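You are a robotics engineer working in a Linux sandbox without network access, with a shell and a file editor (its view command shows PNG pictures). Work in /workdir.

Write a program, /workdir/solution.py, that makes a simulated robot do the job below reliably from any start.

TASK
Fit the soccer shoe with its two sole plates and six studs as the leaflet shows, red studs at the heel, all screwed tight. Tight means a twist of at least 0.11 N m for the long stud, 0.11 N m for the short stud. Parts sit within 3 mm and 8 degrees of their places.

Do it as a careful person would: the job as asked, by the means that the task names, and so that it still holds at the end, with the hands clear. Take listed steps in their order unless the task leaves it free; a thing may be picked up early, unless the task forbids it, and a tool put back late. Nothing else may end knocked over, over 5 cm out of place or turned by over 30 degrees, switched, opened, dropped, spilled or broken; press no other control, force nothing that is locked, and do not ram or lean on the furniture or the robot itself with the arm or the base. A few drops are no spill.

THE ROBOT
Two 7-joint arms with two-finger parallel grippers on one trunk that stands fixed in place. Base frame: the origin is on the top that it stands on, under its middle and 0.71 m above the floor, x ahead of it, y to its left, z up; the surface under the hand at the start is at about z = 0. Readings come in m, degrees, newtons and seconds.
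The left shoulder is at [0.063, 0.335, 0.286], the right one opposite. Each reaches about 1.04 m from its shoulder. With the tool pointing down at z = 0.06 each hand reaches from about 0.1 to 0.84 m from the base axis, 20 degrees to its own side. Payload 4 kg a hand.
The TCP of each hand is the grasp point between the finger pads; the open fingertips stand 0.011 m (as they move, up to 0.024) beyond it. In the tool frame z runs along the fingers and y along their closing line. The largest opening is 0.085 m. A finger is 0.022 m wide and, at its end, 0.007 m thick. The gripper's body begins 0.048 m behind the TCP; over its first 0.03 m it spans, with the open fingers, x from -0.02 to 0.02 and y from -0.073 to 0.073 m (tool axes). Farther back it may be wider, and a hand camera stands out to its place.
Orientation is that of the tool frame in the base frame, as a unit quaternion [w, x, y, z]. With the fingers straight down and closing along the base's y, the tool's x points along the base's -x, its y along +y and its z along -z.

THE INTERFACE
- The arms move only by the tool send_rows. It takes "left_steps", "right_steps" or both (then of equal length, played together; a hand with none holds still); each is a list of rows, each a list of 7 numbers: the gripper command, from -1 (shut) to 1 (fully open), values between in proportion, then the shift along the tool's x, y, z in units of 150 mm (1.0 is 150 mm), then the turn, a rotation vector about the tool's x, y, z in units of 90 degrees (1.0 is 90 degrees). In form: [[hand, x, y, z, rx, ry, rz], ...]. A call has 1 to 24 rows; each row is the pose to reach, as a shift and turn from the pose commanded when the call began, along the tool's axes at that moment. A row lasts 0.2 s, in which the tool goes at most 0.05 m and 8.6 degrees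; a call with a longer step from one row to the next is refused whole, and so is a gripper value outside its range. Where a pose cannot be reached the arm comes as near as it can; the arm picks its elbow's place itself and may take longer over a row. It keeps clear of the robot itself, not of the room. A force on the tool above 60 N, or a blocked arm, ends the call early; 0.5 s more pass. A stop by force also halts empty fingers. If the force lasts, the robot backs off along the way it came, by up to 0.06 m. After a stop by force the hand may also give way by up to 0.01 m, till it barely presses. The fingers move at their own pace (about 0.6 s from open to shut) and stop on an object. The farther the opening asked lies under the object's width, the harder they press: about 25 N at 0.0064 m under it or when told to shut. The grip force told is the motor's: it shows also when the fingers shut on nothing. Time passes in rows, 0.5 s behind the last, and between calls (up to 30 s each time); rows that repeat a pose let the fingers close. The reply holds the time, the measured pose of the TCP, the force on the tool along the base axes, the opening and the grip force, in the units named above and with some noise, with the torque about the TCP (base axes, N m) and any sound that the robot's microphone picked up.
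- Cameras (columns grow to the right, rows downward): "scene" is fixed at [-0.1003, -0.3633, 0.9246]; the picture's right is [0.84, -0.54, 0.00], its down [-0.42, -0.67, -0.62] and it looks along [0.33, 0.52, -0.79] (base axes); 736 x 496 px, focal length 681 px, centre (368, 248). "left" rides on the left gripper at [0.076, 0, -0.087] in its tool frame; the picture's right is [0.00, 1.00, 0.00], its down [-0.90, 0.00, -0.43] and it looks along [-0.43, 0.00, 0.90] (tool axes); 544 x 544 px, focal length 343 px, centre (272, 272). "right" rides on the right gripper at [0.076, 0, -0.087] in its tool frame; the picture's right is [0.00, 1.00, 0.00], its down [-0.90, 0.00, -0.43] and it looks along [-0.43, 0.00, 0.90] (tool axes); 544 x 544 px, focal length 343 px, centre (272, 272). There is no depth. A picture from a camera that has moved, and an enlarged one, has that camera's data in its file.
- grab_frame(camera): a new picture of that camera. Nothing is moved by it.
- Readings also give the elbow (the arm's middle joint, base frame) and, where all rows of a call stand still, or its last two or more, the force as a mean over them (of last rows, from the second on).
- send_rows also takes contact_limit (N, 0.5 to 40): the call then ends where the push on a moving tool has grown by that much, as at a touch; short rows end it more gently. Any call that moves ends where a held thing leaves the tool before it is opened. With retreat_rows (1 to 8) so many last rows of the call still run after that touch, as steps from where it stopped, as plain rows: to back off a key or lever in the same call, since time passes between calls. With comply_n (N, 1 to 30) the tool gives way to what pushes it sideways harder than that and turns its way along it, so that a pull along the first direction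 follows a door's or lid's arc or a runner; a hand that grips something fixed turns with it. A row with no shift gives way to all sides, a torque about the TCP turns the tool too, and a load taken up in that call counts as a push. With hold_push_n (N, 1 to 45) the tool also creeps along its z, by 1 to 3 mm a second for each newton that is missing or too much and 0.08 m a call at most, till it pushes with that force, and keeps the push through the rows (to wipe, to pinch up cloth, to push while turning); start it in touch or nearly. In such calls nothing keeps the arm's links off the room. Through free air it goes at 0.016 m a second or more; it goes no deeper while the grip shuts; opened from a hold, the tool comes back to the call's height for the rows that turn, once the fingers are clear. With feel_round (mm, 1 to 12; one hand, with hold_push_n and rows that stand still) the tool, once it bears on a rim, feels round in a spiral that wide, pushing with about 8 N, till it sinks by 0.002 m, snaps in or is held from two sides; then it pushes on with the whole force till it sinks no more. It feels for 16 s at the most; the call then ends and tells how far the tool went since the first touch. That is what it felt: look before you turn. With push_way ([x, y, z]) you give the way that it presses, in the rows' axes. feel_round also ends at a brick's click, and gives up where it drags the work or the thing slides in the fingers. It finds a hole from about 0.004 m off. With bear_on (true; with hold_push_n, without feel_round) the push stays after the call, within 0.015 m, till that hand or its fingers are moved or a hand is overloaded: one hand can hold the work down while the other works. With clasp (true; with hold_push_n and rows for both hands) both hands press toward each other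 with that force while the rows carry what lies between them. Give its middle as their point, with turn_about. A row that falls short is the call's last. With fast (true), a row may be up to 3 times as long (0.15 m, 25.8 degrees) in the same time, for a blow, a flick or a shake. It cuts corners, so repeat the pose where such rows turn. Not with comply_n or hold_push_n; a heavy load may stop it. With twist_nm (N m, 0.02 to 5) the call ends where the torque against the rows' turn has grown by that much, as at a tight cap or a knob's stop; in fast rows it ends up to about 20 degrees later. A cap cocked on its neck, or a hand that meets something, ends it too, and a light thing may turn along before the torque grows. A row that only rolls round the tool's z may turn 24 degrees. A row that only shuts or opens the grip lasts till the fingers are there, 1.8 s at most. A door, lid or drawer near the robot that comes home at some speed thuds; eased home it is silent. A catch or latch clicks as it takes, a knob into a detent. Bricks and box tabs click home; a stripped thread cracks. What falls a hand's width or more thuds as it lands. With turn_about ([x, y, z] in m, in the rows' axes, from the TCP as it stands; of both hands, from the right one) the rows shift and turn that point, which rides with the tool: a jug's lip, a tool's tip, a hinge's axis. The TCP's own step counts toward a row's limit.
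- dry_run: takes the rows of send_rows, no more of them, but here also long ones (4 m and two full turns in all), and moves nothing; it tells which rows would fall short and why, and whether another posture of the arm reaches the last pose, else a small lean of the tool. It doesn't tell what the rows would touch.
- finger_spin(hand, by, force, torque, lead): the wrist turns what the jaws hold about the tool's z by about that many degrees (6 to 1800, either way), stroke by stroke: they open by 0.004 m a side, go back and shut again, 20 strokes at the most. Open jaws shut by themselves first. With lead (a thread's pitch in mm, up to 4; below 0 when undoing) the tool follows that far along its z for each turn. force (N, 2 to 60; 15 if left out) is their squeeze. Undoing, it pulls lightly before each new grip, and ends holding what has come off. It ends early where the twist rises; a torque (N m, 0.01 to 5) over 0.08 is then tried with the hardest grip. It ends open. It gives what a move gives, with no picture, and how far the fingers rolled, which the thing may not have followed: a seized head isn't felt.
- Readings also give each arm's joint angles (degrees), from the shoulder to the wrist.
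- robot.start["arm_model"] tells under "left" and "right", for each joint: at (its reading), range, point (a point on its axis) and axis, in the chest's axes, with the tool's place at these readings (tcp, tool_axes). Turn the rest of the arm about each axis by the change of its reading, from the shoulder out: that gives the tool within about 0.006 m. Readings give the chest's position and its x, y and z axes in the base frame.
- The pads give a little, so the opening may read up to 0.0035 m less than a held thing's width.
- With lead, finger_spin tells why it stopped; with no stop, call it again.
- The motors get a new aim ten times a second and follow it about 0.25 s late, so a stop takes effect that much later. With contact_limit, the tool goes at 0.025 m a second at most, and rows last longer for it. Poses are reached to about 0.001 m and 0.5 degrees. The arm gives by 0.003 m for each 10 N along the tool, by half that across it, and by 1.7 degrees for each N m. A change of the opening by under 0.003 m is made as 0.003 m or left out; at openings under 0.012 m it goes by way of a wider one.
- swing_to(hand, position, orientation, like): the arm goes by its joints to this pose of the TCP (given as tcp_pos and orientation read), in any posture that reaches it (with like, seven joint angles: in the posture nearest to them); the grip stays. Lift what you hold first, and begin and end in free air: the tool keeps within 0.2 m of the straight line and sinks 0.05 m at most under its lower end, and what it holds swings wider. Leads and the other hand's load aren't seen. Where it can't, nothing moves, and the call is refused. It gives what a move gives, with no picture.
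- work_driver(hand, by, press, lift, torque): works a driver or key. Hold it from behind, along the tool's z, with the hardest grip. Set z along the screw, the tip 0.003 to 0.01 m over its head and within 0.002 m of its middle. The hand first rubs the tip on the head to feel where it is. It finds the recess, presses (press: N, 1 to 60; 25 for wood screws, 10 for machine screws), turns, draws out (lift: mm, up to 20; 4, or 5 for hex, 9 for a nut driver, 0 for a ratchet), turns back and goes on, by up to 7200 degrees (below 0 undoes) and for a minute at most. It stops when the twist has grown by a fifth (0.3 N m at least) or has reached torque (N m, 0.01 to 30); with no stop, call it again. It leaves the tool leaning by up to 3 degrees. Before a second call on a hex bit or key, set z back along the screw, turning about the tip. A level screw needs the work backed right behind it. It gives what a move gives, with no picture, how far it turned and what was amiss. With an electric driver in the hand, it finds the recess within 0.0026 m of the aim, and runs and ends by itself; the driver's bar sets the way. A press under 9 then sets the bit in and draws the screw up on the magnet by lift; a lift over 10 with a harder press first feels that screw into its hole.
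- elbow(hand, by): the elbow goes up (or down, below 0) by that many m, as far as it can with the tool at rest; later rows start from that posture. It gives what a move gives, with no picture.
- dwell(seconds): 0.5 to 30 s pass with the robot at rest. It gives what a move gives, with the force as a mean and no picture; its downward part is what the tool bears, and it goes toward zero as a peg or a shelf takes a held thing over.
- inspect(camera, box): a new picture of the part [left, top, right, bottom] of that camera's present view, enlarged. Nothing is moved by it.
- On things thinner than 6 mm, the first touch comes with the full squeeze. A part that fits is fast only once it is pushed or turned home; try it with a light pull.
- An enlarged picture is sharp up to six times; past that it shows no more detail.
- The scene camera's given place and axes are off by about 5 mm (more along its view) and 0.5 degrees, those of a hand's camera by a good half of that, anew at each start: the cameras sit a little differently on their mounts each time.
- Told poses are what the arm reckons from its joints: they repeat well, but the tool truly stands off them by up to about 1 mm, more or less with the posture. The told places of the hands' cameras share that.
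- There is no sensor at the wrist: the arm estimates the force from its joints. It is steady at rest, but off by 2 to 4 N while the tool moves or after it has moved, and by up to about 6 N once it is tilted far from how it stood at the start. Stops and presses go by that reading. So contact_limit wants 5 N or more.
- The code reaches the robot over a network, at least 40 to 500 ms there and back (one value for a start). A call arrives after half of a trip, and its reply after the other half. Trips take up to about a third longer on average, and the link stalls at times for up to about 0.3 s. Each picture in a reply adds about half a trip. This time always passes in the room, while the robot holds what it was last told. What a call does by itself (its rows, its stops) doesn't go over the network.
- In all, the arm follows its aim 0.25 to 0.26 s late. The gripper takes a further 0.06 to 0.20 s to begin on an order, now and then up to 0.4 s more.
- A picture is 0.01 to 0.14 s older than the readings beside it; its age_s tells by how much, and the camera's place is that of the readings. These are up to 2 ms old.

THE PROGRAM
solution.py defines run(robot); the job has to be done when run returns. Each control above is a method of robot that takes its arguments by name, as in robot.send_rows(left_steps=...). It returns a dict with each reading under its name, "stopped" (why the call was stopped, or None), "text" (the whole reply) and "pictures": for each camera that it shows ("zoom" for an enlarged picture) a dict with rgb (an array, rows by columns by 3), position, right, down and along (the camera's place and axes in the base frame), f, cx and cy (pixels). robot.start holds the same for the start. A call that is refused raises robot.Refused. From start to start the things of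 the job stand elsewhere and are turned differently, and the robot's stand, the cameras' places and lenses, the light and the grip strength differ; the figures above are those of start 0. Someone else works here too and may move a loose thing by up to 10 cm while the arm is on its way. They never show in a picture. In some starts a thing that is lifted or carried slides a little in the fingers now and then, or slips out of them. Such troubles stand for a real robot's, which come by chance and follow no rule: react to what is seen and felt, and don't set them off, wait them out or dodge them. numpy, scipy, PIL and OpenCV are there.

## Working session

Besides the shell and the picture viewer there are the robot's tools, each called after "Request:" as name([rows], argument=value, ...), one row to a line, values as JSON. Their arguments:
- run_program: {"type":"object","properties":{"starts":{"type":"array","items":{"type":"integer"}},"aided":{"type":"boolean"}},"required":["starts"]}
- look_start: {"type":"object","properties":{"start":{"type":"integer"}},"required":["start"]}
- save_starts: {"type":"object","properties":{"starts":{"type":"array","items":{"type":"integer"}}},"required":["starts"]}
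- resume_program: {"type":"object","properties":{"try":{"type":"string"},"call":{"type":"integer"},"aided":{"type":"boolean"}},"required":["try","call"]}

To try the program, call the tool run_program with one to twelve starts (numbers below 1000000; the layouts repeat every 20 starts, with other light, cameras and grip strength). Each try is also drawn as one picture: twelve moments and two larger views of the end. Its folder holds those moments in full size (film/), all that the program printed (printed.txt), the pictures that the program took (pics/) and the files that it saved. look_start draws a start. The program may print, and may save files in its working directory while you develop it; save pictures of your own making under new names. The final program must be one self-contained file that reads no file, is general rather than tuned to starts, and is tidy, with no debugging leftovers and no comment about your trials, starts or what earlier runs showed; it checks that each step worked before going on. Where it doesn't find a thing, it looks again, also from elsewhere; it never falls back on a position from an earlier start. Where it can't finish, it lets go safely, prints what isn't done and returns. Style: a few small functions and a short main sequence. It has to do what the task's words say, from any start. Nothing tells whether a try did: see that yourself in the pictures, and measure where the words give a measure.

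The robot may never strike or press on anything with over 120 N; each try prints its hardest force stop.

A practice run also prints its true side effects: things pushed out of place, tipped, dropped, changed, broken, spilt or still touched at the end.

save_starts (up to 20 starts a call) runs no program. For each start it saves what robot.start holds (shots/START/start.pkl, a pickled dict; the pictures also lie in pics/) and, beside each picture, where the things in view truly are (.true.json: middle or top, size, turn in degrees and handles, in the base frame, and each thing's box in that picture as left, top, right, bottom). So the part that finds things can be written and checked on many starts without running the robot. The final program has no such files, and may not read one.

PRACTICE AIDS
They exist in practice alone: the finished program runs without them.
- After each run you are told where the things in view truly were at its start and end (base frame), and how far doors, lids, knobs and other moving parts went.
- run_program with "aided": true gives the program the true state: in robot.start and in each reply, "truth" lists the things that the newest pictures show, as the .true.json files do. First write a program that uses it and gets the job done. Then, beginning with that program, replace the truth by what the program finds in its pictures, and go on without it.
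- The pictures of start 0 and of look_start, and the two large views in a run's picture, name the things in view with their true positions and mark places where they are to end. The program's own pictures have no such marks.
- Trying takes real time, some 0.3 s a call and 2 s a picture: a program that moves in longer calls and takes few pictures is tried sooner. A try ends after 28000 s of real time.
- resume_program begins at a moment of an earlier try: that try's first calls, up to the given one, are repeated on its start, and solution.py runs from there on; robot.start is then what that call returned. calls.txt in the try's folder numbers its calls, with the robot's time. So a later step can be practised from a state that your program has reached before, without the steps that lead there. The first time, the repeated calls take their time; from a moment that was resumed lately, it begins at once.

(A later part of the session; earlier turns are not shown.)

```bash
cd /workdir && cat w/mk.sh && ls src w && wc -l src/*.py && w/mk.sh && python -m py_compile solution.py && echo ok
```

```text
#!/bin/bash
# mk.sh final | mk.sh [experiment.py]
cd /workdir
if [ "$1" = final ]; then cat src/[a-z]_*.py > solution.py; else cat src/[a-z]_*.py w/dev.py w/hooks.py $1 > solution.py; fi
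python -m py_compile solution.py && wc -l solution.py; date
src:
a_geom.py
b_parts.py
c_vision.py
c_wfind.py
c_xstud.py
d_arm.py
e_room.py
f_bench.py
g_hand.py
h_plates.py
i_studs.py
z_main.py

w:
C19.pkl
D15.pkl
R0.pkl
R1.pkl
R22.pkl
a.png
b.png
base.py
core.py
dev.py
e1.py
e2.py
e3.py
e4.py
e5.py
hooks.py
lib.py
meas.py
meas2.py
mk.sh
o0.txt
o0110.009.png
o0110.02.png
o0170.009.png
o0170.02.png
o1.txt
off.py
prep.py
sc0.png
sc1.png
sc2.png
sc3.png
sc4.png
src_019
sub.py
t1.py
t10.py
t11.py
t12.py
t13.py
t14.py
t15.py
t16.py
t17.py
t18.py
t19.py
t2.py
t20.py
t21.py
t22.py
t23.py
t3.py
t4.py
t5.py
t6.py
t7.py
t8.py
t9.py
   73 src/a_geom.py
  122 src/b_parts.py
  168 src/c_vision.py
   81 src/c_wfind.py
   68 src/c_xstud.py
  215 src/d_arm.py
   60 src/e_room.py
  187 src/f_bench.py
  152 src/g_hand.py
   73 src/h_plates.py
  164 src/i_studs.py
   44 src/z_main.py
 1407 total
1535 solution.py
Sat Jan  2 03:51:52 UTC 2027
ok
```

```bash
cd /workdir && cat src/a_geom.py src/b_parts.py src/d_arm.py src/e_room.py src/f_bench.py
```

```text
"""Fit the soccer shoe with its two sole plates and six studs, in the leaflet's order.

Everything is found with the hand cameras, by laying outlines of the known parts over the edges
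in the pictures. Poses are 4 x 4 matrices in the base frame; lengths are in m, angles in degrees.
"""
import contextlib
import copy
import functools
import itertools
from dataclasses import dataclass

import cv2
import numpy as np
from scipy.ndimage import map_coordinates, maximum_filter
from scipy.optimize import least_squares
from scipy.signal import fftconvolve
from scipy.spatial.transform import Rotation

MM = 0.001
X, Y, Z = np.eye(3)


# ---------------------------------------------------------------- poses

def frame(at=(0, 0, 0), turn=(0, 0, 0)):
    """The pose at a point, turned by a rotation vector in degrees."""
    pose = np.eye(4)
    pose[:3, :3] = Rotation.from_rotvec(np.asarray(turn, float), degrees=True).as_matrix()
    pose[:3, 3] = at
    return pose


def inverse(pose):
    return np.linalg.inv(pose)


def apply(pose, points):
    return np.asarray(points) @ pose[:3, :3].T + pose[:3, 3]


def turn_of(pose):
    return Rotation.from_matrix(pose[:3, :3]).as_rotvec(degrees=True)


def raised(pose, by):
    return frame(Z * by) @ pose


def turned(pose, point, turn):
    """The pose turned about a point, by a rotation vector along the base's axes."""
    return frame(point, turn) @ frame(-np.asarray(point)) @ pose


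def heading(vector):
    return np.degrees(np.arctan2(vector[1], vector[0]))


def tilt_of(pose):
    return np.degrees(np.arccos(np.clip(pose[2, 2], -1, 1)))


def wrap(angle):
    return (angle + 180) % 360 - 180


def norm(vector):
    return np.linalg.norm(vector, axis=-1)


def tool_pose(at, yaw, lean=0.0):
    """Fingers down with the camera looking toward yaw; lean swings the fingers that way too."""
    return frame(at, Z * yaw) @ frame(turn=Y * (180 - lean))


# ---------------------------------------------------------------- the parts

class Turned:
    """A turned part, given by its rings (radius, height, whether the ring shows as an edge)."""

    def __init__(self, rings, bore=0.0):
        self.radii, self.heights = np.array(rings, float)[:, :2].T * MM
        self.sharp = [ring[2] for ring in rings]
        self.bore = bore * MM
        sides = np.column_stack([np.diff(self.heights), -np.diff(self.radii)])
        self.normals = np.vstack([[0, -1], sides / norm(sides)[:, None], [0, 1]])

    def lowest(self, pose):
        """The height of the part's lowest point."""
        return pose[2, 3] + (self.heights * pose[2, 2] - self.radii * norm(pose[:2, 2])).min()

    def outline(self, eye):
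        """Points and tangents of the edges that show from the eye, all in the part's frame."""
        spacing = self.radii.max() / 8
        points, tangents = [], []
        rings = [(r, h, self.normals[i:i + 2], sharp)
                 for i, (r, h, sharp) in enumerate(zip(self.radii, self.heights, self.sharp))]
        if self.bore:
            rings.append((self.bore, self.heights[0], self.normals[[0, 0]], True))
        for radius, height, normals, sharp in rings:
            out = circle(int(2 * np.pi * radius / spacing))
            facing = np.outer(out @ eye - radius, normals[:, 0]) + (eye[2] - height) * normals[:, 1] > 0
            out = out[facing.any(1) if sharp else facing.sum(1) == 1]
            points.append(out * radius + Z * height)
            tangents.append(np.cross(Z, out))
        for i, (across, up) in enumerate(self.normals[1:-1]):
            cosine = (self.radii[i] + up / across * (self.heights[i] - eye[2])) / (norm(eye[:2]) + 1e-9)
            for side in (-1, 1) if abs(cosine) < 1 else ():
                angle = np.arctan2(eye[1], eye[0]) + side * np.arccos(cosine)
                ends = np.outer(self.radii[i:i + 2], [np.cos(angle), np.sin(angle), 0])
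                ends[:, 2] = self.heights[i:i + 2]
                line = ends[1] - ends[0]
                seen = norm(np.cross(line, eye)) / norm(eye)
                shares = (np.arange(round(seen / spacing)) + 0.5) * spacing / max(seen, spacing)
                points.append(ends[0] + np.outer(shares, line))
                tangents.append(np.tile(line / norm(line), (len(shares), 1)))
        return np.vstack(points), np.vstack(tangents)


class Stud(Turned):
    """A stud with a threaded bore; its origin lies on the axis, in the middle of the twelve-sided waist."""

    def __init__(self, name, rings):
        super().__init__(rings, bore=3.2)
        self.name, self.handle, self.radius = name, np.zeros(3), 14 * MM


class Posts:
    """Threaded posts of the sole, in the shoe's frame: x toward the toe, z up from the sole."""

    def __init__(self, places):
        self.places = places

    def outline(self, eye):
        each = [POST.outline(eye - place) for place in self.places]
        return (np.vstack([points + place for (points, _), place in zip(each, self.places)]),
                np.vstack([tangents for _, tangents in each]))


class Slab:
    """A flat part with round corners and holes, in its own frame: z up from its underside."""

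    def __init__(self, size, thickness, corner, holes=()):
        self.size, self.thickness, corner = np.array(size) * MM, thickness, corner * MM
        out = circle(48 if corner else 0, 0.5)
        rims, outward = [np.sign(out) * [*(self.size / 2 - corner), 0] + out * corner], [out]
        for axis, sign in itertools.product((0, 1), (-1, 1)):
            way, along = np.eye(3)[axis] * sign, np.eye(3)[1 - axis]
            steps = np.linspace(-1, 1, 20 + size[1 - axis] // 20) * (self.size[1 - axis] / 2 - corner)
            rims.append(way * self.size[axis] / 2 + np.outer(steps, along))
            outward.append(np.tile(way, (len(steps), 1)))
        for hole in holes:
            rims.append(np.array([*hole, 0]) * MM + circle(20) * HOLE_RADIUS)
            outward.append(-circle(20))
        self.rim, self.outward = np.vstack(rims), np.vstack(outward)

    def covers(self, pose, points):
        """Which of these points lie over or just beside the slab."""
        return (np.abs(apply(inverse(pose), points)[..., :2]) < self.size / 2 + 2.5 * MM).all(-1)

    def outline(self, eye):
        """Where the slab's colour ends: a wall that faces the eye ends at its lower edge."""
        hidden = ((eye - self.rim) * self.outward).sum(1) < 0
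        upper = hidden == (eye[2] > 0)
        return self.rim + np.outer(upper, Z * self.thickness), np.cross(Z, self.outward)


class Plate(Slab):
    """An orange sole plate with a lug to hold it by; its x points toward the toe."""

    def __init__(self, name, size, holes, lug, lug_size, seat):
        super().__init__(size, PLATE_THICKNESS, 14, holes)
        self.name, self.handle, self.lug_size = name, X * lug * MM, np.array(lug_size) * MM
        self.seat, self.radius = frame(X * seat * MM), norm(self.rim).max()

    def lowest(self, pose):
        return apply(pose, self.rim)[:, 2].min()


def circle(count, phase=0.0):
    angles = (np.arange(count) + phase) * 2 * np.pi / count
    return np.column_stack([np.cos(angles), np.sin(angles), np.zeros(count)])


BOARD_TOP, SOLE_TOP = 6 * MM, 156 * MM
PLATE_THICKNESS, HOLE_RADIUS = 4 * MM, 3 * MM
BOARD = Slab((560, 250), BOARD_TOP, 0)
POST = Turned([(2.5, 0, True), (2.5, 8.5, False), (1.5, 10, True)])
POST_END = Turned([(2.5, 4, True), (2.5, 8.5, False), (1.5, 10, True)])
POST_PLACES = np.array([(x, y * side, 0) for x, y in ((-112, 20), (4, 24), (64, 31)) for side in (-1, 1)]) * MM
ALL_POSTS = Posts(POST_PLACES)
HEEL_PLATE = Plate('heel plate', (70, 62), [(-14, -20), (-14, 20)], 24, (14, 22), -98)
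FOREFOOT_PLATE = Plate('forefoot plate', (92, 84), [(-30, -24), (-30, 24), (30, -31), (30, 31)], 0, (22, 14), 34)
RED_STUD = Stud('red stud', [(8.8, -5, True), (8.8, 5, False), (6.1, 11.6, False), (3.9, 14, True)])
GREY_STUD = Stud('grey stud', [(8.8, -5, True), (8.8, 5, True), (3.9, 9, True)])
STUD_WIDTH = 17.6 * MM

# ---------------------------------------------------------------- the arms

CLEAR_HEIGHT = 0.25
FULL_OPENING = 0.085
SPARE_OPENING = 10 * MM
SWIVELS = np.array([0, -12, 12, -24, 24, -36, 36])


class Setback(Exception):
    """A step didn't work out."""


class NoWay(Setback):
    """The robot found no way to a pose."""


def fingertips(opening):
    """How far the fingertips stand beyond the TCP at this opening."""
    return np.sqrt(57.15 ** 2 - (opening / MM / 2 - 5.1) ** 2) * MM - 32.9 * MM


def ball_joint(turns, small):
    """The roll, pitch and roll angles that give these turns, one of the rolls being kept small."""
    matrix = turns.as_matrix()
    first = np.arctan2(matrix[:, 1, 2], matrix[:, 0, 2] + 1e-9)
    rest = (Rotation.from_rotvec(np.outer(-first, Z)) * turns).as_matrix()
    angles = np.degrees([first, np.arctan2(rest[:, 0, 2], rest[:, 2, 2]), np.arctan2(rest[:, 1, 0], rest[:, 1, 1])]).T
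    return np.where(np.abs(angles[:, [small]]) > 100, angles * [1, -1, 1] + [180, 0, 180], angles)


def yaw_of(tool):
    return heading(tool[:3, 1]) - 90


def aloft(tool):
    return raised(tool, max(CLEAR_HEIGHT - tool[2, 3], 0))


def alike(pose, other, distance, angle):
    return norm((pose - other)[:3, 3]) < distance and norm(turn_of(inverse(pose) @ other)) < angle


class Arm:
    """One arm with its gripper and camera."""

    def __init__(self, robot, side):
        self.robot, self.side = robot, side
        self.reply = robot.start
        self.grip, self.load, self.barred, self.tried = 1.0, None, [], []
        model = robot.start['arm_model'][side]
        joints = np.array([*model['point'][1::2], model['tcp']]) + robot.start['chest position']
        self.shoulder, self.links, self.ranges = joints[0], norm(np.diff(joints, axis=0)), np.array(model['range'])
        mirror = -np.sign(model['axis'][0][2])
        self.senses = np.array([-mirror, 1, mirror, 1, mirror, 1, mirror])
        self.correction = np.eye(4)
        first = Picture(robot.start['pictures'][side], self.correction)
        self.mount, self.focal, self.width = inverse(self.pose) @ first.told, first.focal, first.rgb.shape[1]

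    def reading(self, name):
        return np.array(self.reply[f'{self.side}_{name}'])

    @property
    def pose(self):
        pose = frame(self.reading('tcp_pos'))
        pose[:3, :3] = Rotation.from_quat(np.roll(self.reading('orientation'), -1)).as_matrix()
        return pose

    @property
    def opening(self):
        return float(self.reading('gripper_width'))

    def aim_opening(self, opening):
        """The opening that the next moves ask for."""
        self.grip = float(np.clip(2 * opening / FULL_OPENING - 1, -1, 1))

    def rows(self, poses):
        steps = [inverse(self.pose) @ pose for pose in poses]
        return {f'{self.side}_steps': [[float(v) for v in (self.grip, *step[:3, 3] / 0.15, *turn_of(step) / 90)]
                                       for step in steps]}

    def send(self, poses, **options):
        self.reply = self.robot.send_rows(**self.rows(poses), **options)
        return self.reply['stopped']

    def move(self, *goals, step=0.045, **options):
        """Go straight from goal to goal. Returns why the robot stopped early, if it did."""
        poses, last = [], self.pose
        for goal in goals:
            shift, turn = (inverse(last) @ goal)[:3, 3], turn_of(inverse(last) @ goal)
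            count = int(max(norm(shift) / step, norm(turn) / 8.2)) + 1
            poses += [frame(apply(last, shift * k / count) - last[:3, 3]) @ last @ frame(turn=turn * k / count)
                      for k in range(1, count + 1)]
            last = goal
        for first in range(0, len(poses), 24):
            if self.send(poses[first:first + 24], **options):
                break
        return self.reply['stopped']

    def go(self, *goals, **options):
        """A move that has to arrive."""
        self.move(*goals, **options)
        self.confirm(goals[-1])

    def confirm(self, goal):
        if self.load and not self.holding:
            raise Setback(f'the {self.load.part.name} slipped out of the fingers')
        if not alike(self.pose, goal, 6 * MM, 4):
            raise Setback(f'the {self.side} hand did not get to {goal[:3, 3].round(2)}')

    @property
    def holding(self):
        return self.load is not None and self.opening > self.load.width - 5 * MM

    def set_opening(self, opening):
        self.aim_opening(opening)
        if abs(opening - self.opening) > 2 * MM:
            self.send([self.pose])

    def spin(self, **options):
        self.reply = self.robot.finger_spin(hand=self.side, **options)
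        self.aim_opening(self.opening)

    def rest(self, seconds=0.5):
        self.reply = self.robot.dwell(seconds=seconds)

    def postures(self, pose):
        """Joint angles for this pose, near enough to plan with; one row for each of SWIVELS."""
        upper, lower, hand = self.links
        wrist = apply(pose, -Z * hand) - self.shoulder
        bend = np.arccos(np.clip((wrist @ wrist - upper ** 2 - lower ** 2) / (2 * upper * lower), -1, 1))
        lift = np.arccos(wrist[2] / norm(wrist)) - np.arctan2(lower * np.sin(bend), upper + lower * np.cos(bend))
        arm = (Rotation.from_rotvec(np.outer(SWIVELS, wrist / norm(wrist)), degrees=True)
               * Rotation.from_euler('ZY', [np.radians(heading(wrist)), lift]))
        hand = (arm * Rotation.from_euler('Y', bend)).inv() * Rotation.from_matrix(pose[:3, :3])
        angles = np.column_stack([ball_joint(arm, 2), np.full(len(SWIVELS), np.degrees(bend)), ball_joint(hand, 0)])
        return wrap((angles + [0, 0, 0, 0, 0, 0, 180]) * self.senses)

    def posture(self, pose):
        """The easiest posture for this pose, and its strain: 1 where a joint is at its end."""
        postures = self.postures(pose)
        strains = np.abs((postures - self.ranges.mean(1)) / np.ptp(self.ranges, axis=1) * 2).max(1)
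        best = (np.maximum(strains, 0.84) + np.abs(SWIVELS) / 250).argmin()
        return postures[best], strains[best]

    def reaches(self, pose):
        angles, strain = self.posture(pose)
        return strain < 0.95 and angles[3] > 20 and not any(alike(pose, bad, 0.05, 25) for bad in self.barred)

    def yaw_at(self, point, wrist_turn=0.0):
        """The hand's yaw over this point that has the last joint turned so far from its middle."""
        return heading(point - self.shoulder) + 180 - wrist_turn * self.senses[6]

    @property
    def wrist_turn(self):
        return self.reading('joint angles')[6]

    def can_go(self, goal):
        """Whether the robot itself finds the straight way to the goal within reach."""
        return 'fall short' not in self.robot.dry_run(**self.rows([goal]))['text']

    def swing(self, goal):
        """To a pose in free air, by the joints, which also brings the elbow back on top."""
        try:
            self.reply = self.robot.swing_to(
                hand=self.side, position=goal[:3, 3].tolist(), like=self.posture(goal)[0].tolist(),
                orientation=np.roll(Rotation.from_matrix(goal[:3, :3]).as_quat(), 1).tolist())
        except self.robot.Refused:
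            return False
        self.confirm(goal)
        return True

    def rise(self):
        if self.pose[2, 3] < CLEAR_HEIGHT - 0.01:
            self.go(aloft(self.pose))

    def travel(self, goal):
        """Up, across and down to the goal. A pose that the robot refuses is not planned again."""
        self.rise()
        ahead = self.shoulder * [1, 0.6, 1] + [0.25, 0, 0.08]
        detour = tool_pose(ahead, self.yaw_at(ahead, np.clip(self.wrist_turn, -100, 100)))
        across = self.swing(aloft(goal)) or (self.swing(detour) and self.swing(aloft(goal)))
        if not across or (goal[2, 3] < CLEAR_HEIGHT and not self.can_go(goal)):
            self.barred.append(aloft(goal))
            raise NoWay(f'the {self.side} hand found no way to {goal[:3, 3].round(2)}')
        if goal[2, 3] < CLEAR_HEIGHT:
            self.go(goal)

    def park(self):
        """Out to the arm's own side, where it leaves the bench and the view free."""
        at = np.array([*self.shoulder[:2] + [0.26, 0.2 * np.sign(self.shoulder[1])], 0.33])
        if norm(self.pose[:3, 3] - at) > 0.02:
            self.travel(tool_pose(at, self.yaw_at(at, np.clip(self.wrist_turn, -100, 100))))

    def viewpoint(self, target, yaw, lean, distance):
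        """The pose that has the target this far off in the free upper part of the picture."""
        pose = tool_pose((0, 0, 0), yaw, lean)
        return frame(target - apply(pose @ self.mount, np.array([0, -0.2, 0.98]) * distance)) @ pose

    def look(self, points=None, margin=0.0):
        """A picture from this hand, enlarged round the points if there are any."""
        if points is None:
            return Picture(self.robot.grab_frame(camera=self.side)['pictures'][self.side], self.correction)
        seen = apply(inverse(self.pose @ self.mount @ self.correction), np.atleast_2d(points))
        pixels = seen[:, :2] / seen[:, 2:] * self.focal + self.width / 2
        size = np.ptp(pixels, axis=0).max() + 2 * margin * self.focal / seen[:, 2].min()
        size = int(np.clip(size, self.width / 6 + 1, self.width))
        left, top = (int(v) for v in np.clip((pixels.min(0) + pixels.max(0) - size) / 2, 0, self.width - size))
        reply = self.robot.inspect(camera=self.side, box=[left, top, left + size, top + size])
        return Picture(reply['pictures']['zoom'], self.correction)

    def pose_in(self, picture):
        """Where the tool stood when this picture was taken."""
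        return picture.told @ inverse(self.mount)


# ---------------------------------------------------------------- room for the hand

@functools.cache
def hand_points(opening):
    """Points that fill the hand's outline at this opening, in the tool's frame."""
    half, tip = opening / MM / 2, fingertips(opening) / MM
    boxes = [(-11, 11, half, half + 7.5, tip - 38, tip), (-8, 8, half, half + 14.5, tip - 42, tip - 5),
             (-14, 14, half, half + 31, tip - 60, tip - 42), (-20, 20, 20, 60, -55, tip - 60),
             (-20, 20, 20, 64 + half / 4, -90, -55), (62, 99, 0, 14, -116, -83), (-54, -40, 0, 20, -121, -81),
             (50, 73, 0, 46, -178, -143)]
    points = []
    for box in boxes:
        sides = [np.linspace(low, high, int((high - low) / 11) + 2) for low, high in zip(box[::2], box[1::2])]
        grid = np.array(list(itertools.product(*sides)))
        points += [grid, grid * [1, -1, 1]]
    points += [circle(16) * (38 if back < 200 else 48) - Z * back for back in range(92, 340, 22)]
    return np.vstack(points) * MM


def headroom(tool, width, ground):
    """How far the hand may sink as it takes or leaves a thing this wide; its body stays well clear."""
    points = np.vstack([hand_points(width), hand_points(width + SPARE_OPENING)])
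    placed = apply(tool, points)
    return (placed[:, 2] - ground(placed) - 6 * MM * (points[:, 2] < -0.02)).min()


def strip(pose, start, end, radius, top):
    """An obstacle: all within radius of a line in a pose's own level, up to a height."""
    return [*apply(pose, [*start, 0])[:2], *apply(pose, [*end, 0])[:2], radius, top]


def pillar(at, radius, top):
    return [*at[:2], *at[:2], radius, top]


def shoe_strips(shoe):
    top = SOLE_TOP + 0.022
    return [strip(shoe, (-0.106, 0), (0, 0), 0.041, top), strip(shoe, (0.03, 0), (0.075, 0), 0.054, top),
            strip(shoe, (0.1, 0), (0.108, 0), 0.038, top)]


def stand_strips(shoe):
    return [strip(shoe, (-0.113, side), (0.085, side), 0.026, 0.018) for side in (-0.031, 0.031)]


def lug_strip(shoe, plate):
    radius = plate.lug_size.min() / 2
    middle, half = plate.handle[:2], plate.lug_size / 2 - radius
    return strip(shoe @ plate.seat, middle - half, middle + half, radius, SOLE_TOP + 14 * MM)


def clearance(points, obstacles):
    """For each point, how far it is from the nearest obstacle."""
    obstacles = np.array(obstacles)
    start, line = obstacles[:, 0] + 1j * obstacles[:, 1], (obstacles[:, 2:4] - obstacles[:, :2]) @ [1, 1j]
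    offset = (points[..., :2] @ [1, 1j])[..., None] - start
    share = np.clip((offset * line.conj()).real / (np.abs(line) ** 2 + 1e-12), 0, 1)
    return np.maximum(np.abs(offset - share * line) - obstacles[:, 4], points[..., 2:] - obstacles[:, 5]).min(-1)


# ---------------------------------------------------------------- the bench

@dataclass(eq=False)
class Plan:
    """A way to do something: where an arm goes first, with what opening, and what follows there."""
    merit: float
    arm: Arm
    pose: np.ndarray
    opening: float
    then: object = None


class Bench:
    """The two arms and what is known of the things before them."""

    def __init__(self, robot):
        self.arms = [Arm(robot, side) for side in ('left', 'right')]
        self.shoe, self.board = None, None
        self.shoe_by_arm, self.loose, self.fitted, self.started = {}, [], [], set()

    def use(self, arm):
        """Make this the working arm; the other one gets out of its way."""
        for other in self.arms:
            if other is not arm:
                other.park()
        self.arm, self.shoe = arm, self.shoe_by_arm.get(arm, self.shoe)
        return arm

    def follow(self, plans, purpose):
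        """Set out on the best plan for which the robot finds a way; returns that plan."""
        for plan in sorted(plans, key=lambda plan: -plan.merit):
            if plan.merit > -np.inf and plan.arm.reaches(aloft(plan.pose)):
                self.use(plan.arm).rise()
                plan.arm.set_opening(plan.opening)
                with contextlib.suppress(NoWay):
                    plan.arm.travel(plan.pose)
                    return plan
        raise Setback(f'there is no {purpose} within reach')

    def post(self, number):
        return apply(self.shoe, POST_PLACES[number])

    def shift_shoe(self, by):
        """The shoe stands loose and may creep while it is worked on."""
        self.shoe_by_arm = {arm: frame(by * [1, 1, 0]) @ shoe for arm, shoe in self.shoe_by_arm.items()}
        self.shoe = self.shoe_by_arm[self.arm]

    def note(self, sign):
        if all(norm(known.at - sign.at) > 12 * MM or known.strength < sign.strength for known in self.loose):
            self.forget(sign.at, 12 * MM)
            self.loose.append(sign)

    def forget(self, at, radius):
        self.loose = [known for known in self.loose if norm(known.at - at) > radius]

    def on_sole(self, points):
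        return (points[..., 2] > SOLE_TOP - 0.02) & (clearance(points * [1, 1, 0], shoe_strips(self.shoe)) < 0)

    def ground(self, points):
        """The height of what lies under these points."""
        plates = sum(plate.covers(self.shoe @ plate.seat, points) for plate in self.fitted)
        return np.where(self.on_sole(points), SOLE_TOP + PLATE_THICKNESS * plates,
                        BOARD_TOP * BOARD.covers(self.board, points))

    def fittings(self, near):
        """What stands up from the sole, save a bare post at this point."""
        studs = [pillar(self.post(number), 9 * MM, SOLE_TOP + 25 * MM) for number in self.started]
        posts = [pillar(post, 2.5 * MM, SOLE_TOP + 10 * MM) for post in apply(self.shoe, POST_PLACES)
                 if norm((post - near)[:2]) > 7 * MM]
        return studs + posts + [lug_strip(self.shoe, plate) for plate in self.fitted]

    def obstacles(self, near=-Z):
        """All that a hand working at this point has to keep off; the thing at the point is left out."""
        shoe = self.fittings(near) if self.on_sole(near) else shoe_strips(self.shoe) + stand_strips(self.shoe)
        robot = [pillar((0, 0), 0.048, 0.05), [-0.1, 0, 0.025, 0, 0.035, 0.11], pillar((-0.03, 0), 0.035, 1),
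                 *(pillar(arm.shoulder, 0.065, 0.4) for arm in self.arms)]
        back = max(self.shoe[0, 3] + 0.11, near[0] + 0.06) + 1
        clutter = [[back + far, -2, back + far, 2, 1, top] for far, top in ((0, 0.17), (0.04, 0.25), (0.08, 0.4))]
        return shoe + robot + clutter + [pillar(sign.at, 8 * MM, sign.at[2] + 0.015) for sign in self.loose
                                         if sign.strength > 0.7 and norm(sign.at - near) > 0.014]

    def room(self, tool, opening, near=-Z):
        """The least gap between the hand at this pose and its surroundings."""
        return clearance(apply(tool, hand_points(opening)), self.obstacles(near)).min()

    def ease(self, arm, *poses):
        """A plan's merit apart from room: no change of arms, and all joints well within their range."""
        if not all(arm.reaches(pose) and arm.reaches(aloft(pose)) for pose in poses):
            return -np.inf
        swing = np.abs(arm.posture(aloft(poses[0]))[0] - arm.reading('joint angles')).max()
        return 3 * (arm is self.arm) - 8 * sum(arm.posture(pose)[1] ** 6 for pose in poses) - swing / 80

    def in_sight(self, point, eye):
        """Whether this is a free place, with nothing tall between it and the eye."""
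        sight = point + np.outer(np.linspace(0, 1, 40) ** 2, eye - point)
        return clearance(sight, self.obstacles(point)).min() > 4 * MM

    def view_plans(self, target, leans, distance):
        for arm, yaw, slant in itertools.product(self.arms, range(0, 360, 15), (0, -16, 16)):
            poses = [arm.viewpoint(target, yaw, lean + slant, distance) for lean in leans]
            hidden = sum(not self.in_sight(target, apply(pose, arm.mount[:3, 3])) for pose in poses)
            if all(self.room(pose, FULL_OPENING, target) > 0.01 for pose in poses):
                merit = self.ease(arm, *poses) - 20 * hidden - abs(slant) / 3
                yield Plan(merit, arm, poses[0], FULL_OPENING, poses[1:])

    def watch(self, target, leans, distance):
        """Take the easiest hand through views of the target; yields its arm at each of them."""
        plan = self.follow(self.view_plans(target, leans, distance), f'view of {target.round(2)}')
        yield plan.arm
        for pose in plan.then:
            plan.arm.travel(pose)
            yield plan.arm

    def two_views(self, target, margin):
        return [arm.look(target, margin) for arm in self.watch(target, (-31, 3), 0.35)]

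    def lookouts(self):
        """Spots that cover the bench between them; the first two cover the front of the shoe."""
        steps = ((-0.14, 0.18), (-0.14, -0.18), (0.02, -0.2), (0.02, 0.2), (-0.1, 0.42), (-0.1, -0.42), (-0.14, 0))
        return [np.array([*(self.shoe[:2, 3] + step), 0.01]) for step in steps]

    @property
    def sole(self):
        return self.shoe[:3, 3] + Z * 0.01


def spot_shoe(bench):
    """The shoe's rough pose, looked for from one place after another."""
    arm = bench.use(bench.arms[0])
    for x, y, yaw in ((0.33, 0.05, 0), (0.3, -0.1, 0), (0.33, 0.2, 30), (0.25, 0.05, 90), (0.38, 0, 0)):
        arm.travel(tool_pose((x, y, 0.4), yaw))
        shoe = find_shoe(arm.look())
        if shoe is not None:
            return shoe
    raise Setback('the shoe was not found')


def calibrate(bench, arm):
    """Learn how this hand's camera really sits, and the shoe's pose, from views of the posts."""
    bench.use(arm)
    middle, posts = apply(bench.shoe, -X * 0.024), apply(bench.shoe, POST_PLACES)
    side = 1 if arm.wrist_turn > 0 else -1
    pictures, poses, mounts = [], [], []
    for turn, lean in ((100, 12), (35, -25), (-35, 0), (-100, -15), (-60, 8), (0, -12), (70, -5)):
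        view = arm.viewpoint(middle, arm.yaw_at(middle, side * turn), lean, 0.26)
        if len(pictures) < 4 and arm.reaches(aloft(view)) and arm.reaches(view):
            arm.travel(view)
            arm.rest()
            picture = arm.look(posts, 0.025)
            mounts.append(inverse(arm.mount) @ inverse(arm.pose) @ picture.told)
            pose = find_shoe(picture)
            if pose is not None and alike(pose, bench.shoe, 18 * MM, 4):
                pictures.append(picture)
                poses.append(pose)
    if len(pictures) < 3:
        raise Setback(f'the {arm.side} camera did not see the posts well')
    arm.mount = arm.mount @ frame(np.mean(mounts, 0)[:3, 3], np.mean([turn_of(mount) for mount in mounts], 0))
    arm.correction, bench.shoe = solve_camera(pictures, poses)
    bench.shoe_by_arm[arm] = bench.shoe


def locate_shoe(bench):
    bench.shoe, bench.shoe_by_arm = spot_shoe(bench), {}
    for arm in bench.arms:
        calibrate(bench, arm)


def survey(bench, spot):
    """Look over the level round a spot and note the signs of studs; returns the pictures."""
    arm, pictures = next(bench.watch(spot, [-14], 0.45 - spot[2] / 3)), []
    for step in itertools.product((-0.09, 0.09), (-0.09, 0.09), [0]):
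        pictures.append(arm.look(spot + step, 0.125))
        for sign in stud_signs(pictures[-1], spot + step):
            if (np.abs(sign.at - spot - step).max() < 0.105 and sign.at[2] - bench.ground(sign.at) < 0.02
                    and bench.in_sight(sign.at, pictures[-1].eye)):
                bench.note(sign)
    return pictures


def locate_board(bench):
    """Find the work board, which lies under the shoe and along it, and the studs that lie about."""
    bench.board = frame(bench.shoe[:3, 3] * [1, 1, 0] - X * 0.04, Z * heading(bench.shoe[:3, 0]))
    pictures = [picture for spot in bench.lookouts()[:2] for picture in survey(bench, spot)]
    bench.board = find_board(pictures, bench.board)
```

```bash
cd /workdir && cat src/g_hand.py src/h_plates.py
```

```text
# ---------------------------------------------------------------- taking and leaving

HOVER = 35 * MM
MISSES = np.vstack([np.zeros((2, 3)), circle(4) * 1.5 * MM])


@dataclass
class Load:
    """A part in the fingers: its pose in the tool's frame and its width between the pads."""
    part: object
    held: np.ndarray
    width: float


def grasp_plan(bench, merit, arm, middle, grasp, width, *later):
    """The plan for a grasp and the later poses; one with a hidden view or one that was tried before comes last."""
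    hover = raised(grasp, HOVER)
    merit += bench.ease(arm, grasp, *later)
    if merit > -np.inf:
        merit -= 30 * sum(alike(grasp, other, 0.01, 25) for other in arm.tried)
        merit -= 120 * (not bench.in_sight(middle, apply(hover, arm.mount[:3, 3])))
    return Plan(merit, arm, hover, width + SPARE_OPENING, later)


def pick(bench, part, pose, plans):
    """Take the part that was seen at pose, by the best of these plans; returns that plan."""
    plan = bench.follow(plans, f'grip on the {part.name}')
    arm, grasp, width = plan.arm, raised(plan.pose, -HOVER), plan.opening - SPARE_OPENING
    arm.tried.append(grasp)
    picture = arm.look(pose[:3, 3], part.radius + 10 * MM)
    seen = track(part, search(part, pose, [picture], 4 * MM)[0], [picture], (0.5, 0.5, 0.5, 0.3, 0.3, 1))
    sight = seen[:3, 3] - picture.eye
    seen = frame(sight * (pose - seen)[2, 3] / sight[2]) @ seen
    if agreement(part, seen, [picture]) < 0.5:
        raise Setback(f'the {part.name} is no longer where it was')
    grasp = frame((seen - pose)[:3, 3]) @ grasp
    arm.go(raised(grasp, 22 * MM))
    arm.move(grasp, contact_limit=7)
    if arm.pose[2, 3] > grasp[2, 3] + 2 * MM:
        raise Setback(f'the fingers met something over the {part.name}')
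    arm.move(grasp)
    arm.set_opening(0)
    if abs(arm.opening + MM - width) > 3 * MM:
        raise Setback(f'the fingers did not shut on the {part.name}')
    held = inverse(arm.pose) @ seen
    arm.load = Load(part, frame(-Y * apply(held, part.handle)[1]) @ held, width)
    bench.forget(pose[:3, 3], part.radius)
    return plan


def visible_part(load):
    """The held part, less that stretch of a plate's outline which lies behind the fingers."""
    part = copy.copy(load.part)
    if isinstance(part, Plate):
        rim = apply(load.held, part.rim)
        shows = (rim[:, 0] > 0) | (np.abs(rim[:, 1]) > load.width / 2 + 20 * MM)
        part.rim, part.outward = part.rim[shows], part.outward[shows]
    return part


def slid_pose(part, expected, tool, picture):
    """The best fit for a held part that may have slid and turned between the pads."""
    handle = apply(expected, part.handle)
    sight = (handle - picture.eye) / norm(handle - picture.eye)
    guesses = [search(part, frame(sight * depth * MM) @ turned(expected, handle, tool[:3, 1] * turn), [picture],
                      10 * MM, [np.cross(sight, tool[:3, 1])]) for depth in (0, -4, 4) for turn in range(-28, 29, 4)]
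    fits = []
    for pose, _ in sorted(guesses, key=lambda guess: -guess[1])[:6]:
        for reach in (MM + part.radius / 25, 0.8 * MM):
            pivot = frame(apply(pose, part.handle) - tool[:3, 3]) @ tool
            pose = track(part, pose, [picture], (2, 1, 2, 2, 4, 1.3), reach, pivot)
        slide = inverse(expected) @ pose
        fits.append((evidence(part, pose, [picture]) - norm(slide[:3, 3]) / (2 * MM) - norm(turn_of(slide)) / 6, pose))
    return max(fits, key=lambda fit: fit[0])[1]


def check_load(arm, *also):
    """See how the load sits in the fingers now; returns the picture, which also shows these points."""
    part, middle = visible_part(arm.load), (arm.pose @ arm.load.held)[:3, 3]
    picture = arm.look([middle, *also], part.radius + 8 * MM)
    tool = arm.pose_in(picture)
    seen = expected = tool @ arm.load.held
    for reach in (MM + part.radius / 25, 0.8 * MM):
        seen = track(part, seen, [picture], (1, 1, 0.01, 0.01, 0.01, 1), reach)
    slid = slid_pose(part, expected, tool, picture)
    share = 0.85 if abs((seen - expected)[:3, 3] @ tool[:3, 0]) < MM else 1.03
    if evidence(part, seen, [picture]) < share * evidence(part, slid, [picture]):
        seen = slid
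    if agreement(part, seen, [picture]) < 0.5:
        raise Setback(f'the {part.name} sits askew in the fingers')
    arm.load.held = inverse(tool) @ seen
    return picture


def let_go(arm):
    """Open the fingers just enough to be clear of what they held."""
    arm.set_opening(max(arm.opening, STUD_WIDTH) + SPARE_OPENING)
    arm.load = None


def landings(load):
    """For each lean of the hand over level ground: how well the load comes to rest, and the tool's offset."""
    for lean in (-62, -55, -48, -40, -30, -20, -10, 0, 10, 20, 30, 40):
        tool = tool_pose((0, 0, 0), 0, lean)
        pose = tool @ load.held
        drop = max(load.part.lowest(pose) - headroom(tool, load.width, lambda points: 0), 0)
        tilt = tilt_of(pose)
        merit = -tilt / 5 if tilt < 30 else -15 - abs(tilt - 90) / 3 if 70 < tilt < 106 else -50
        foot = [*pose[:2, 3], load.part.lowest(pose) - drop]
        yield merit - 0.8 * drop / MM - abs(lean) / 20, frame(-np.array(foot)) @ tool


def free_spots(bench, part):
    """Places on the board with room all round for this part."""
    steps = np.array(list(itertools.product(np.arange(-0.24, 0.25, 0.04), np.arange(-0.09, 0.1, 0.03), [BOARD_TOP])))
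    spots = apply(bench.board, steps[(np.abs(steps[:, :2]) + part.radius + 0.015 < BOARD.size / 2).all(1)])
    return spots[clearance(spots, bench.obstacles()) > part.radius + 0.035]


def put_plans(bench, arm, load):
    """Ways for this arm to leave the load on the board, as upright as it can be got and handy for both arms."""
    ways = sorted(landings(load), key=lambda landing: -landing[0])[:3]
    for spot in free_spots(bench, load.part):
        awkward = sum(not other.reaches(aloft(tool_pose(spot, other.yaw_at(spot)))) for other in bench.arms)
        for (merit, offset), yaw in itertools.product(ways, range(0, 360, 30)):
            tool = frame(spot, Z * yaw) @ offset
            room = bench.room(tool, load.width + SPARE_OPENING)
            if room > 0.01:
                yield Plan(merit + min(room, 0.03) / 0.01 + bench.ease(arm, tool) - 9 * awkward,
                           arm, raised(tool, 15 * MM), 0)


def put_down(bench):
    """Set the load down on a free spot of the board."""
    arm = bench.arm
    plan = bench.follow(put_plans(bench, arm, arm.load), f'free spot for the {arm.load.part.name}')
    arm.move(raised(plan.pose, -16 * MM), contact_limit=6, step=3 * MM)
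    bench.note(Sign(3, arm.load.part, (arm.pose @ arm.load.held)[:3, 3]))
    let_go(arm)
    arm.rest()
    arm.go(raised(arm.pose, 0.03))


def free_hand(bench):
    """Leave what is still held and lift the hand clear."""
    if bench.arm.holding:
        put_down(bench)
    else:
        let_go(bench.arm)
    bench.arm.rise()


# ---------------------------------------------------------------- the plates

def locate_plate(bench, plate):
    """The plate's pose, looked for beside its end of the shoe first, then on the sole and then all round."""
    def wanted(at):
        if at[2] > SOLE_TOP:
            return bench.on_sole(at)
        over = picture.on_level(picture.project(at), SOLE_TOP)
        return at[0] < bench.shoe[0, 3] + 0.15 and not bench.on_sole(over)

    end = apply(bench.shoe, X * 0.22 * np.sign(plate.seat[0, 3])) * [1, 1, 0] + Z * 0.01
    for spot in (end, bench.sole, *bench.lookouts()):
        picture = next(bench.watch(spot, [-12], 0.36)).look()
        pose = find_plate(plate, picture, spot[2] - 4 * MM, wanted)
        if pose is not None:
            pictures = bench.two_views(pose[:3, 3], plate.radius + 0.015)
            pose, views = reconcile(plate, pose, pictures, 8 * MM, (1, 1, 1, 4, 4, 3))
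            if agreement(plate, pose, views) > 0.6:
                level = frame(pose[:3, 3], Z * heading(pose[:3, 0]))
                bench.forget(pose[:3, 3], plate.radius + 5 * MM)
                return settle(plate, level if tilt_of(pose) < 3 else pose, pictures, views, bench.ground)
    raise Setback(f'the {plate.name} was not found')


def plate_plans(bench, plate, pose):
    """Ways to take the plate by its lug and to bring it to its seat."""
    seat = bench.shoe @ plate.seat
    for quarter, lean in itertools.product(range(4), range(-24, 25, 6)):
        width = plate.lug_size[1 - quarter % 2]
        lowest = 11 * MM * abs(np.sin(np.radians(lean)))
        hold = tool_pose(plate.handle + Z * (PLATE_THICKNESS + 2 * MM + lowest), 90 * quarter, lean)
        hold = hold @ frame(-Z * fingertips(width))
        room = bench.room(pose @ hold, width + SPARE_OPENING, pose[:3, 3])
        merit = min(room, 0.012) / MM - abs(lean) / 4 - width / 0.01
        for arm in bench.arms if room > 0 else ():
            yield grasp_plan(bench, merit, arm, pose[:3, 3] + Z * 0.01, pose @ hold, width, seat @ hold)


def lower_plate(arm, seat):
    """Bring the held plate down over the posts; returns whether it came to lie on the sole."""
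    for height in (22 * MM, 16 * MM):
        goal = raised(seat, height) @ inverse(arm.load.held)
        arm.go(goal, goal)
        check_load(arm)
    goal = seat @ inverse(arm.load.held)
    arm.go(raised(goal, 12 * MM), raised(goal, 12 * MM))
    touched = arm.move(raised(goal, -8 * MM), contact_limit=7, step=1.5 * MM)
    return touched and arm.holding and (arm.pose - goal)[2, 3] < 4 * MM


def lay_plate(arm, seat):
    """Lay the held plate over its posts, let go and see that it lies flat in its place."""
    plate = arm.load.part
    arm.travel(raised(seat, 45 * MM) @ inverse(arm.load.held))
    check_load(arm)
    if not any(lower_plate(arm, frame(miss) @ seat) for miss in MISSES):
        raise Setback(f'the {plate.name} did not go over the posts')
    let_go(arm)
    arm.go(raised(arm.pose, 0.06))
    picture = arm.look(seat[:3, 3], plate.radius + 8 * MM)
    seen = track(plate, seat, [picture], (2, 2, 2, 1, 1, 3), 2 * MM)
    if agreement(plate, seen, [picture]) < 0.5 or not alike(seen, seat, 4 * MM, 4):
        raise Setback(f'the {plate.name} does not lie in its place')


def fit_plate(bench, plate):
    pose = locate_plate(bench, plate)
    if not alike(pose, bench.shoe @ plate.seat, 2.5 * MM, 4):
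        arm = pick(bench, plate, pose, plate_plans(bench, plate, pose)).arm
        lay_plate(arm, bench.shoe @ plate.seat)
    bench.fitted.append(plate)
```

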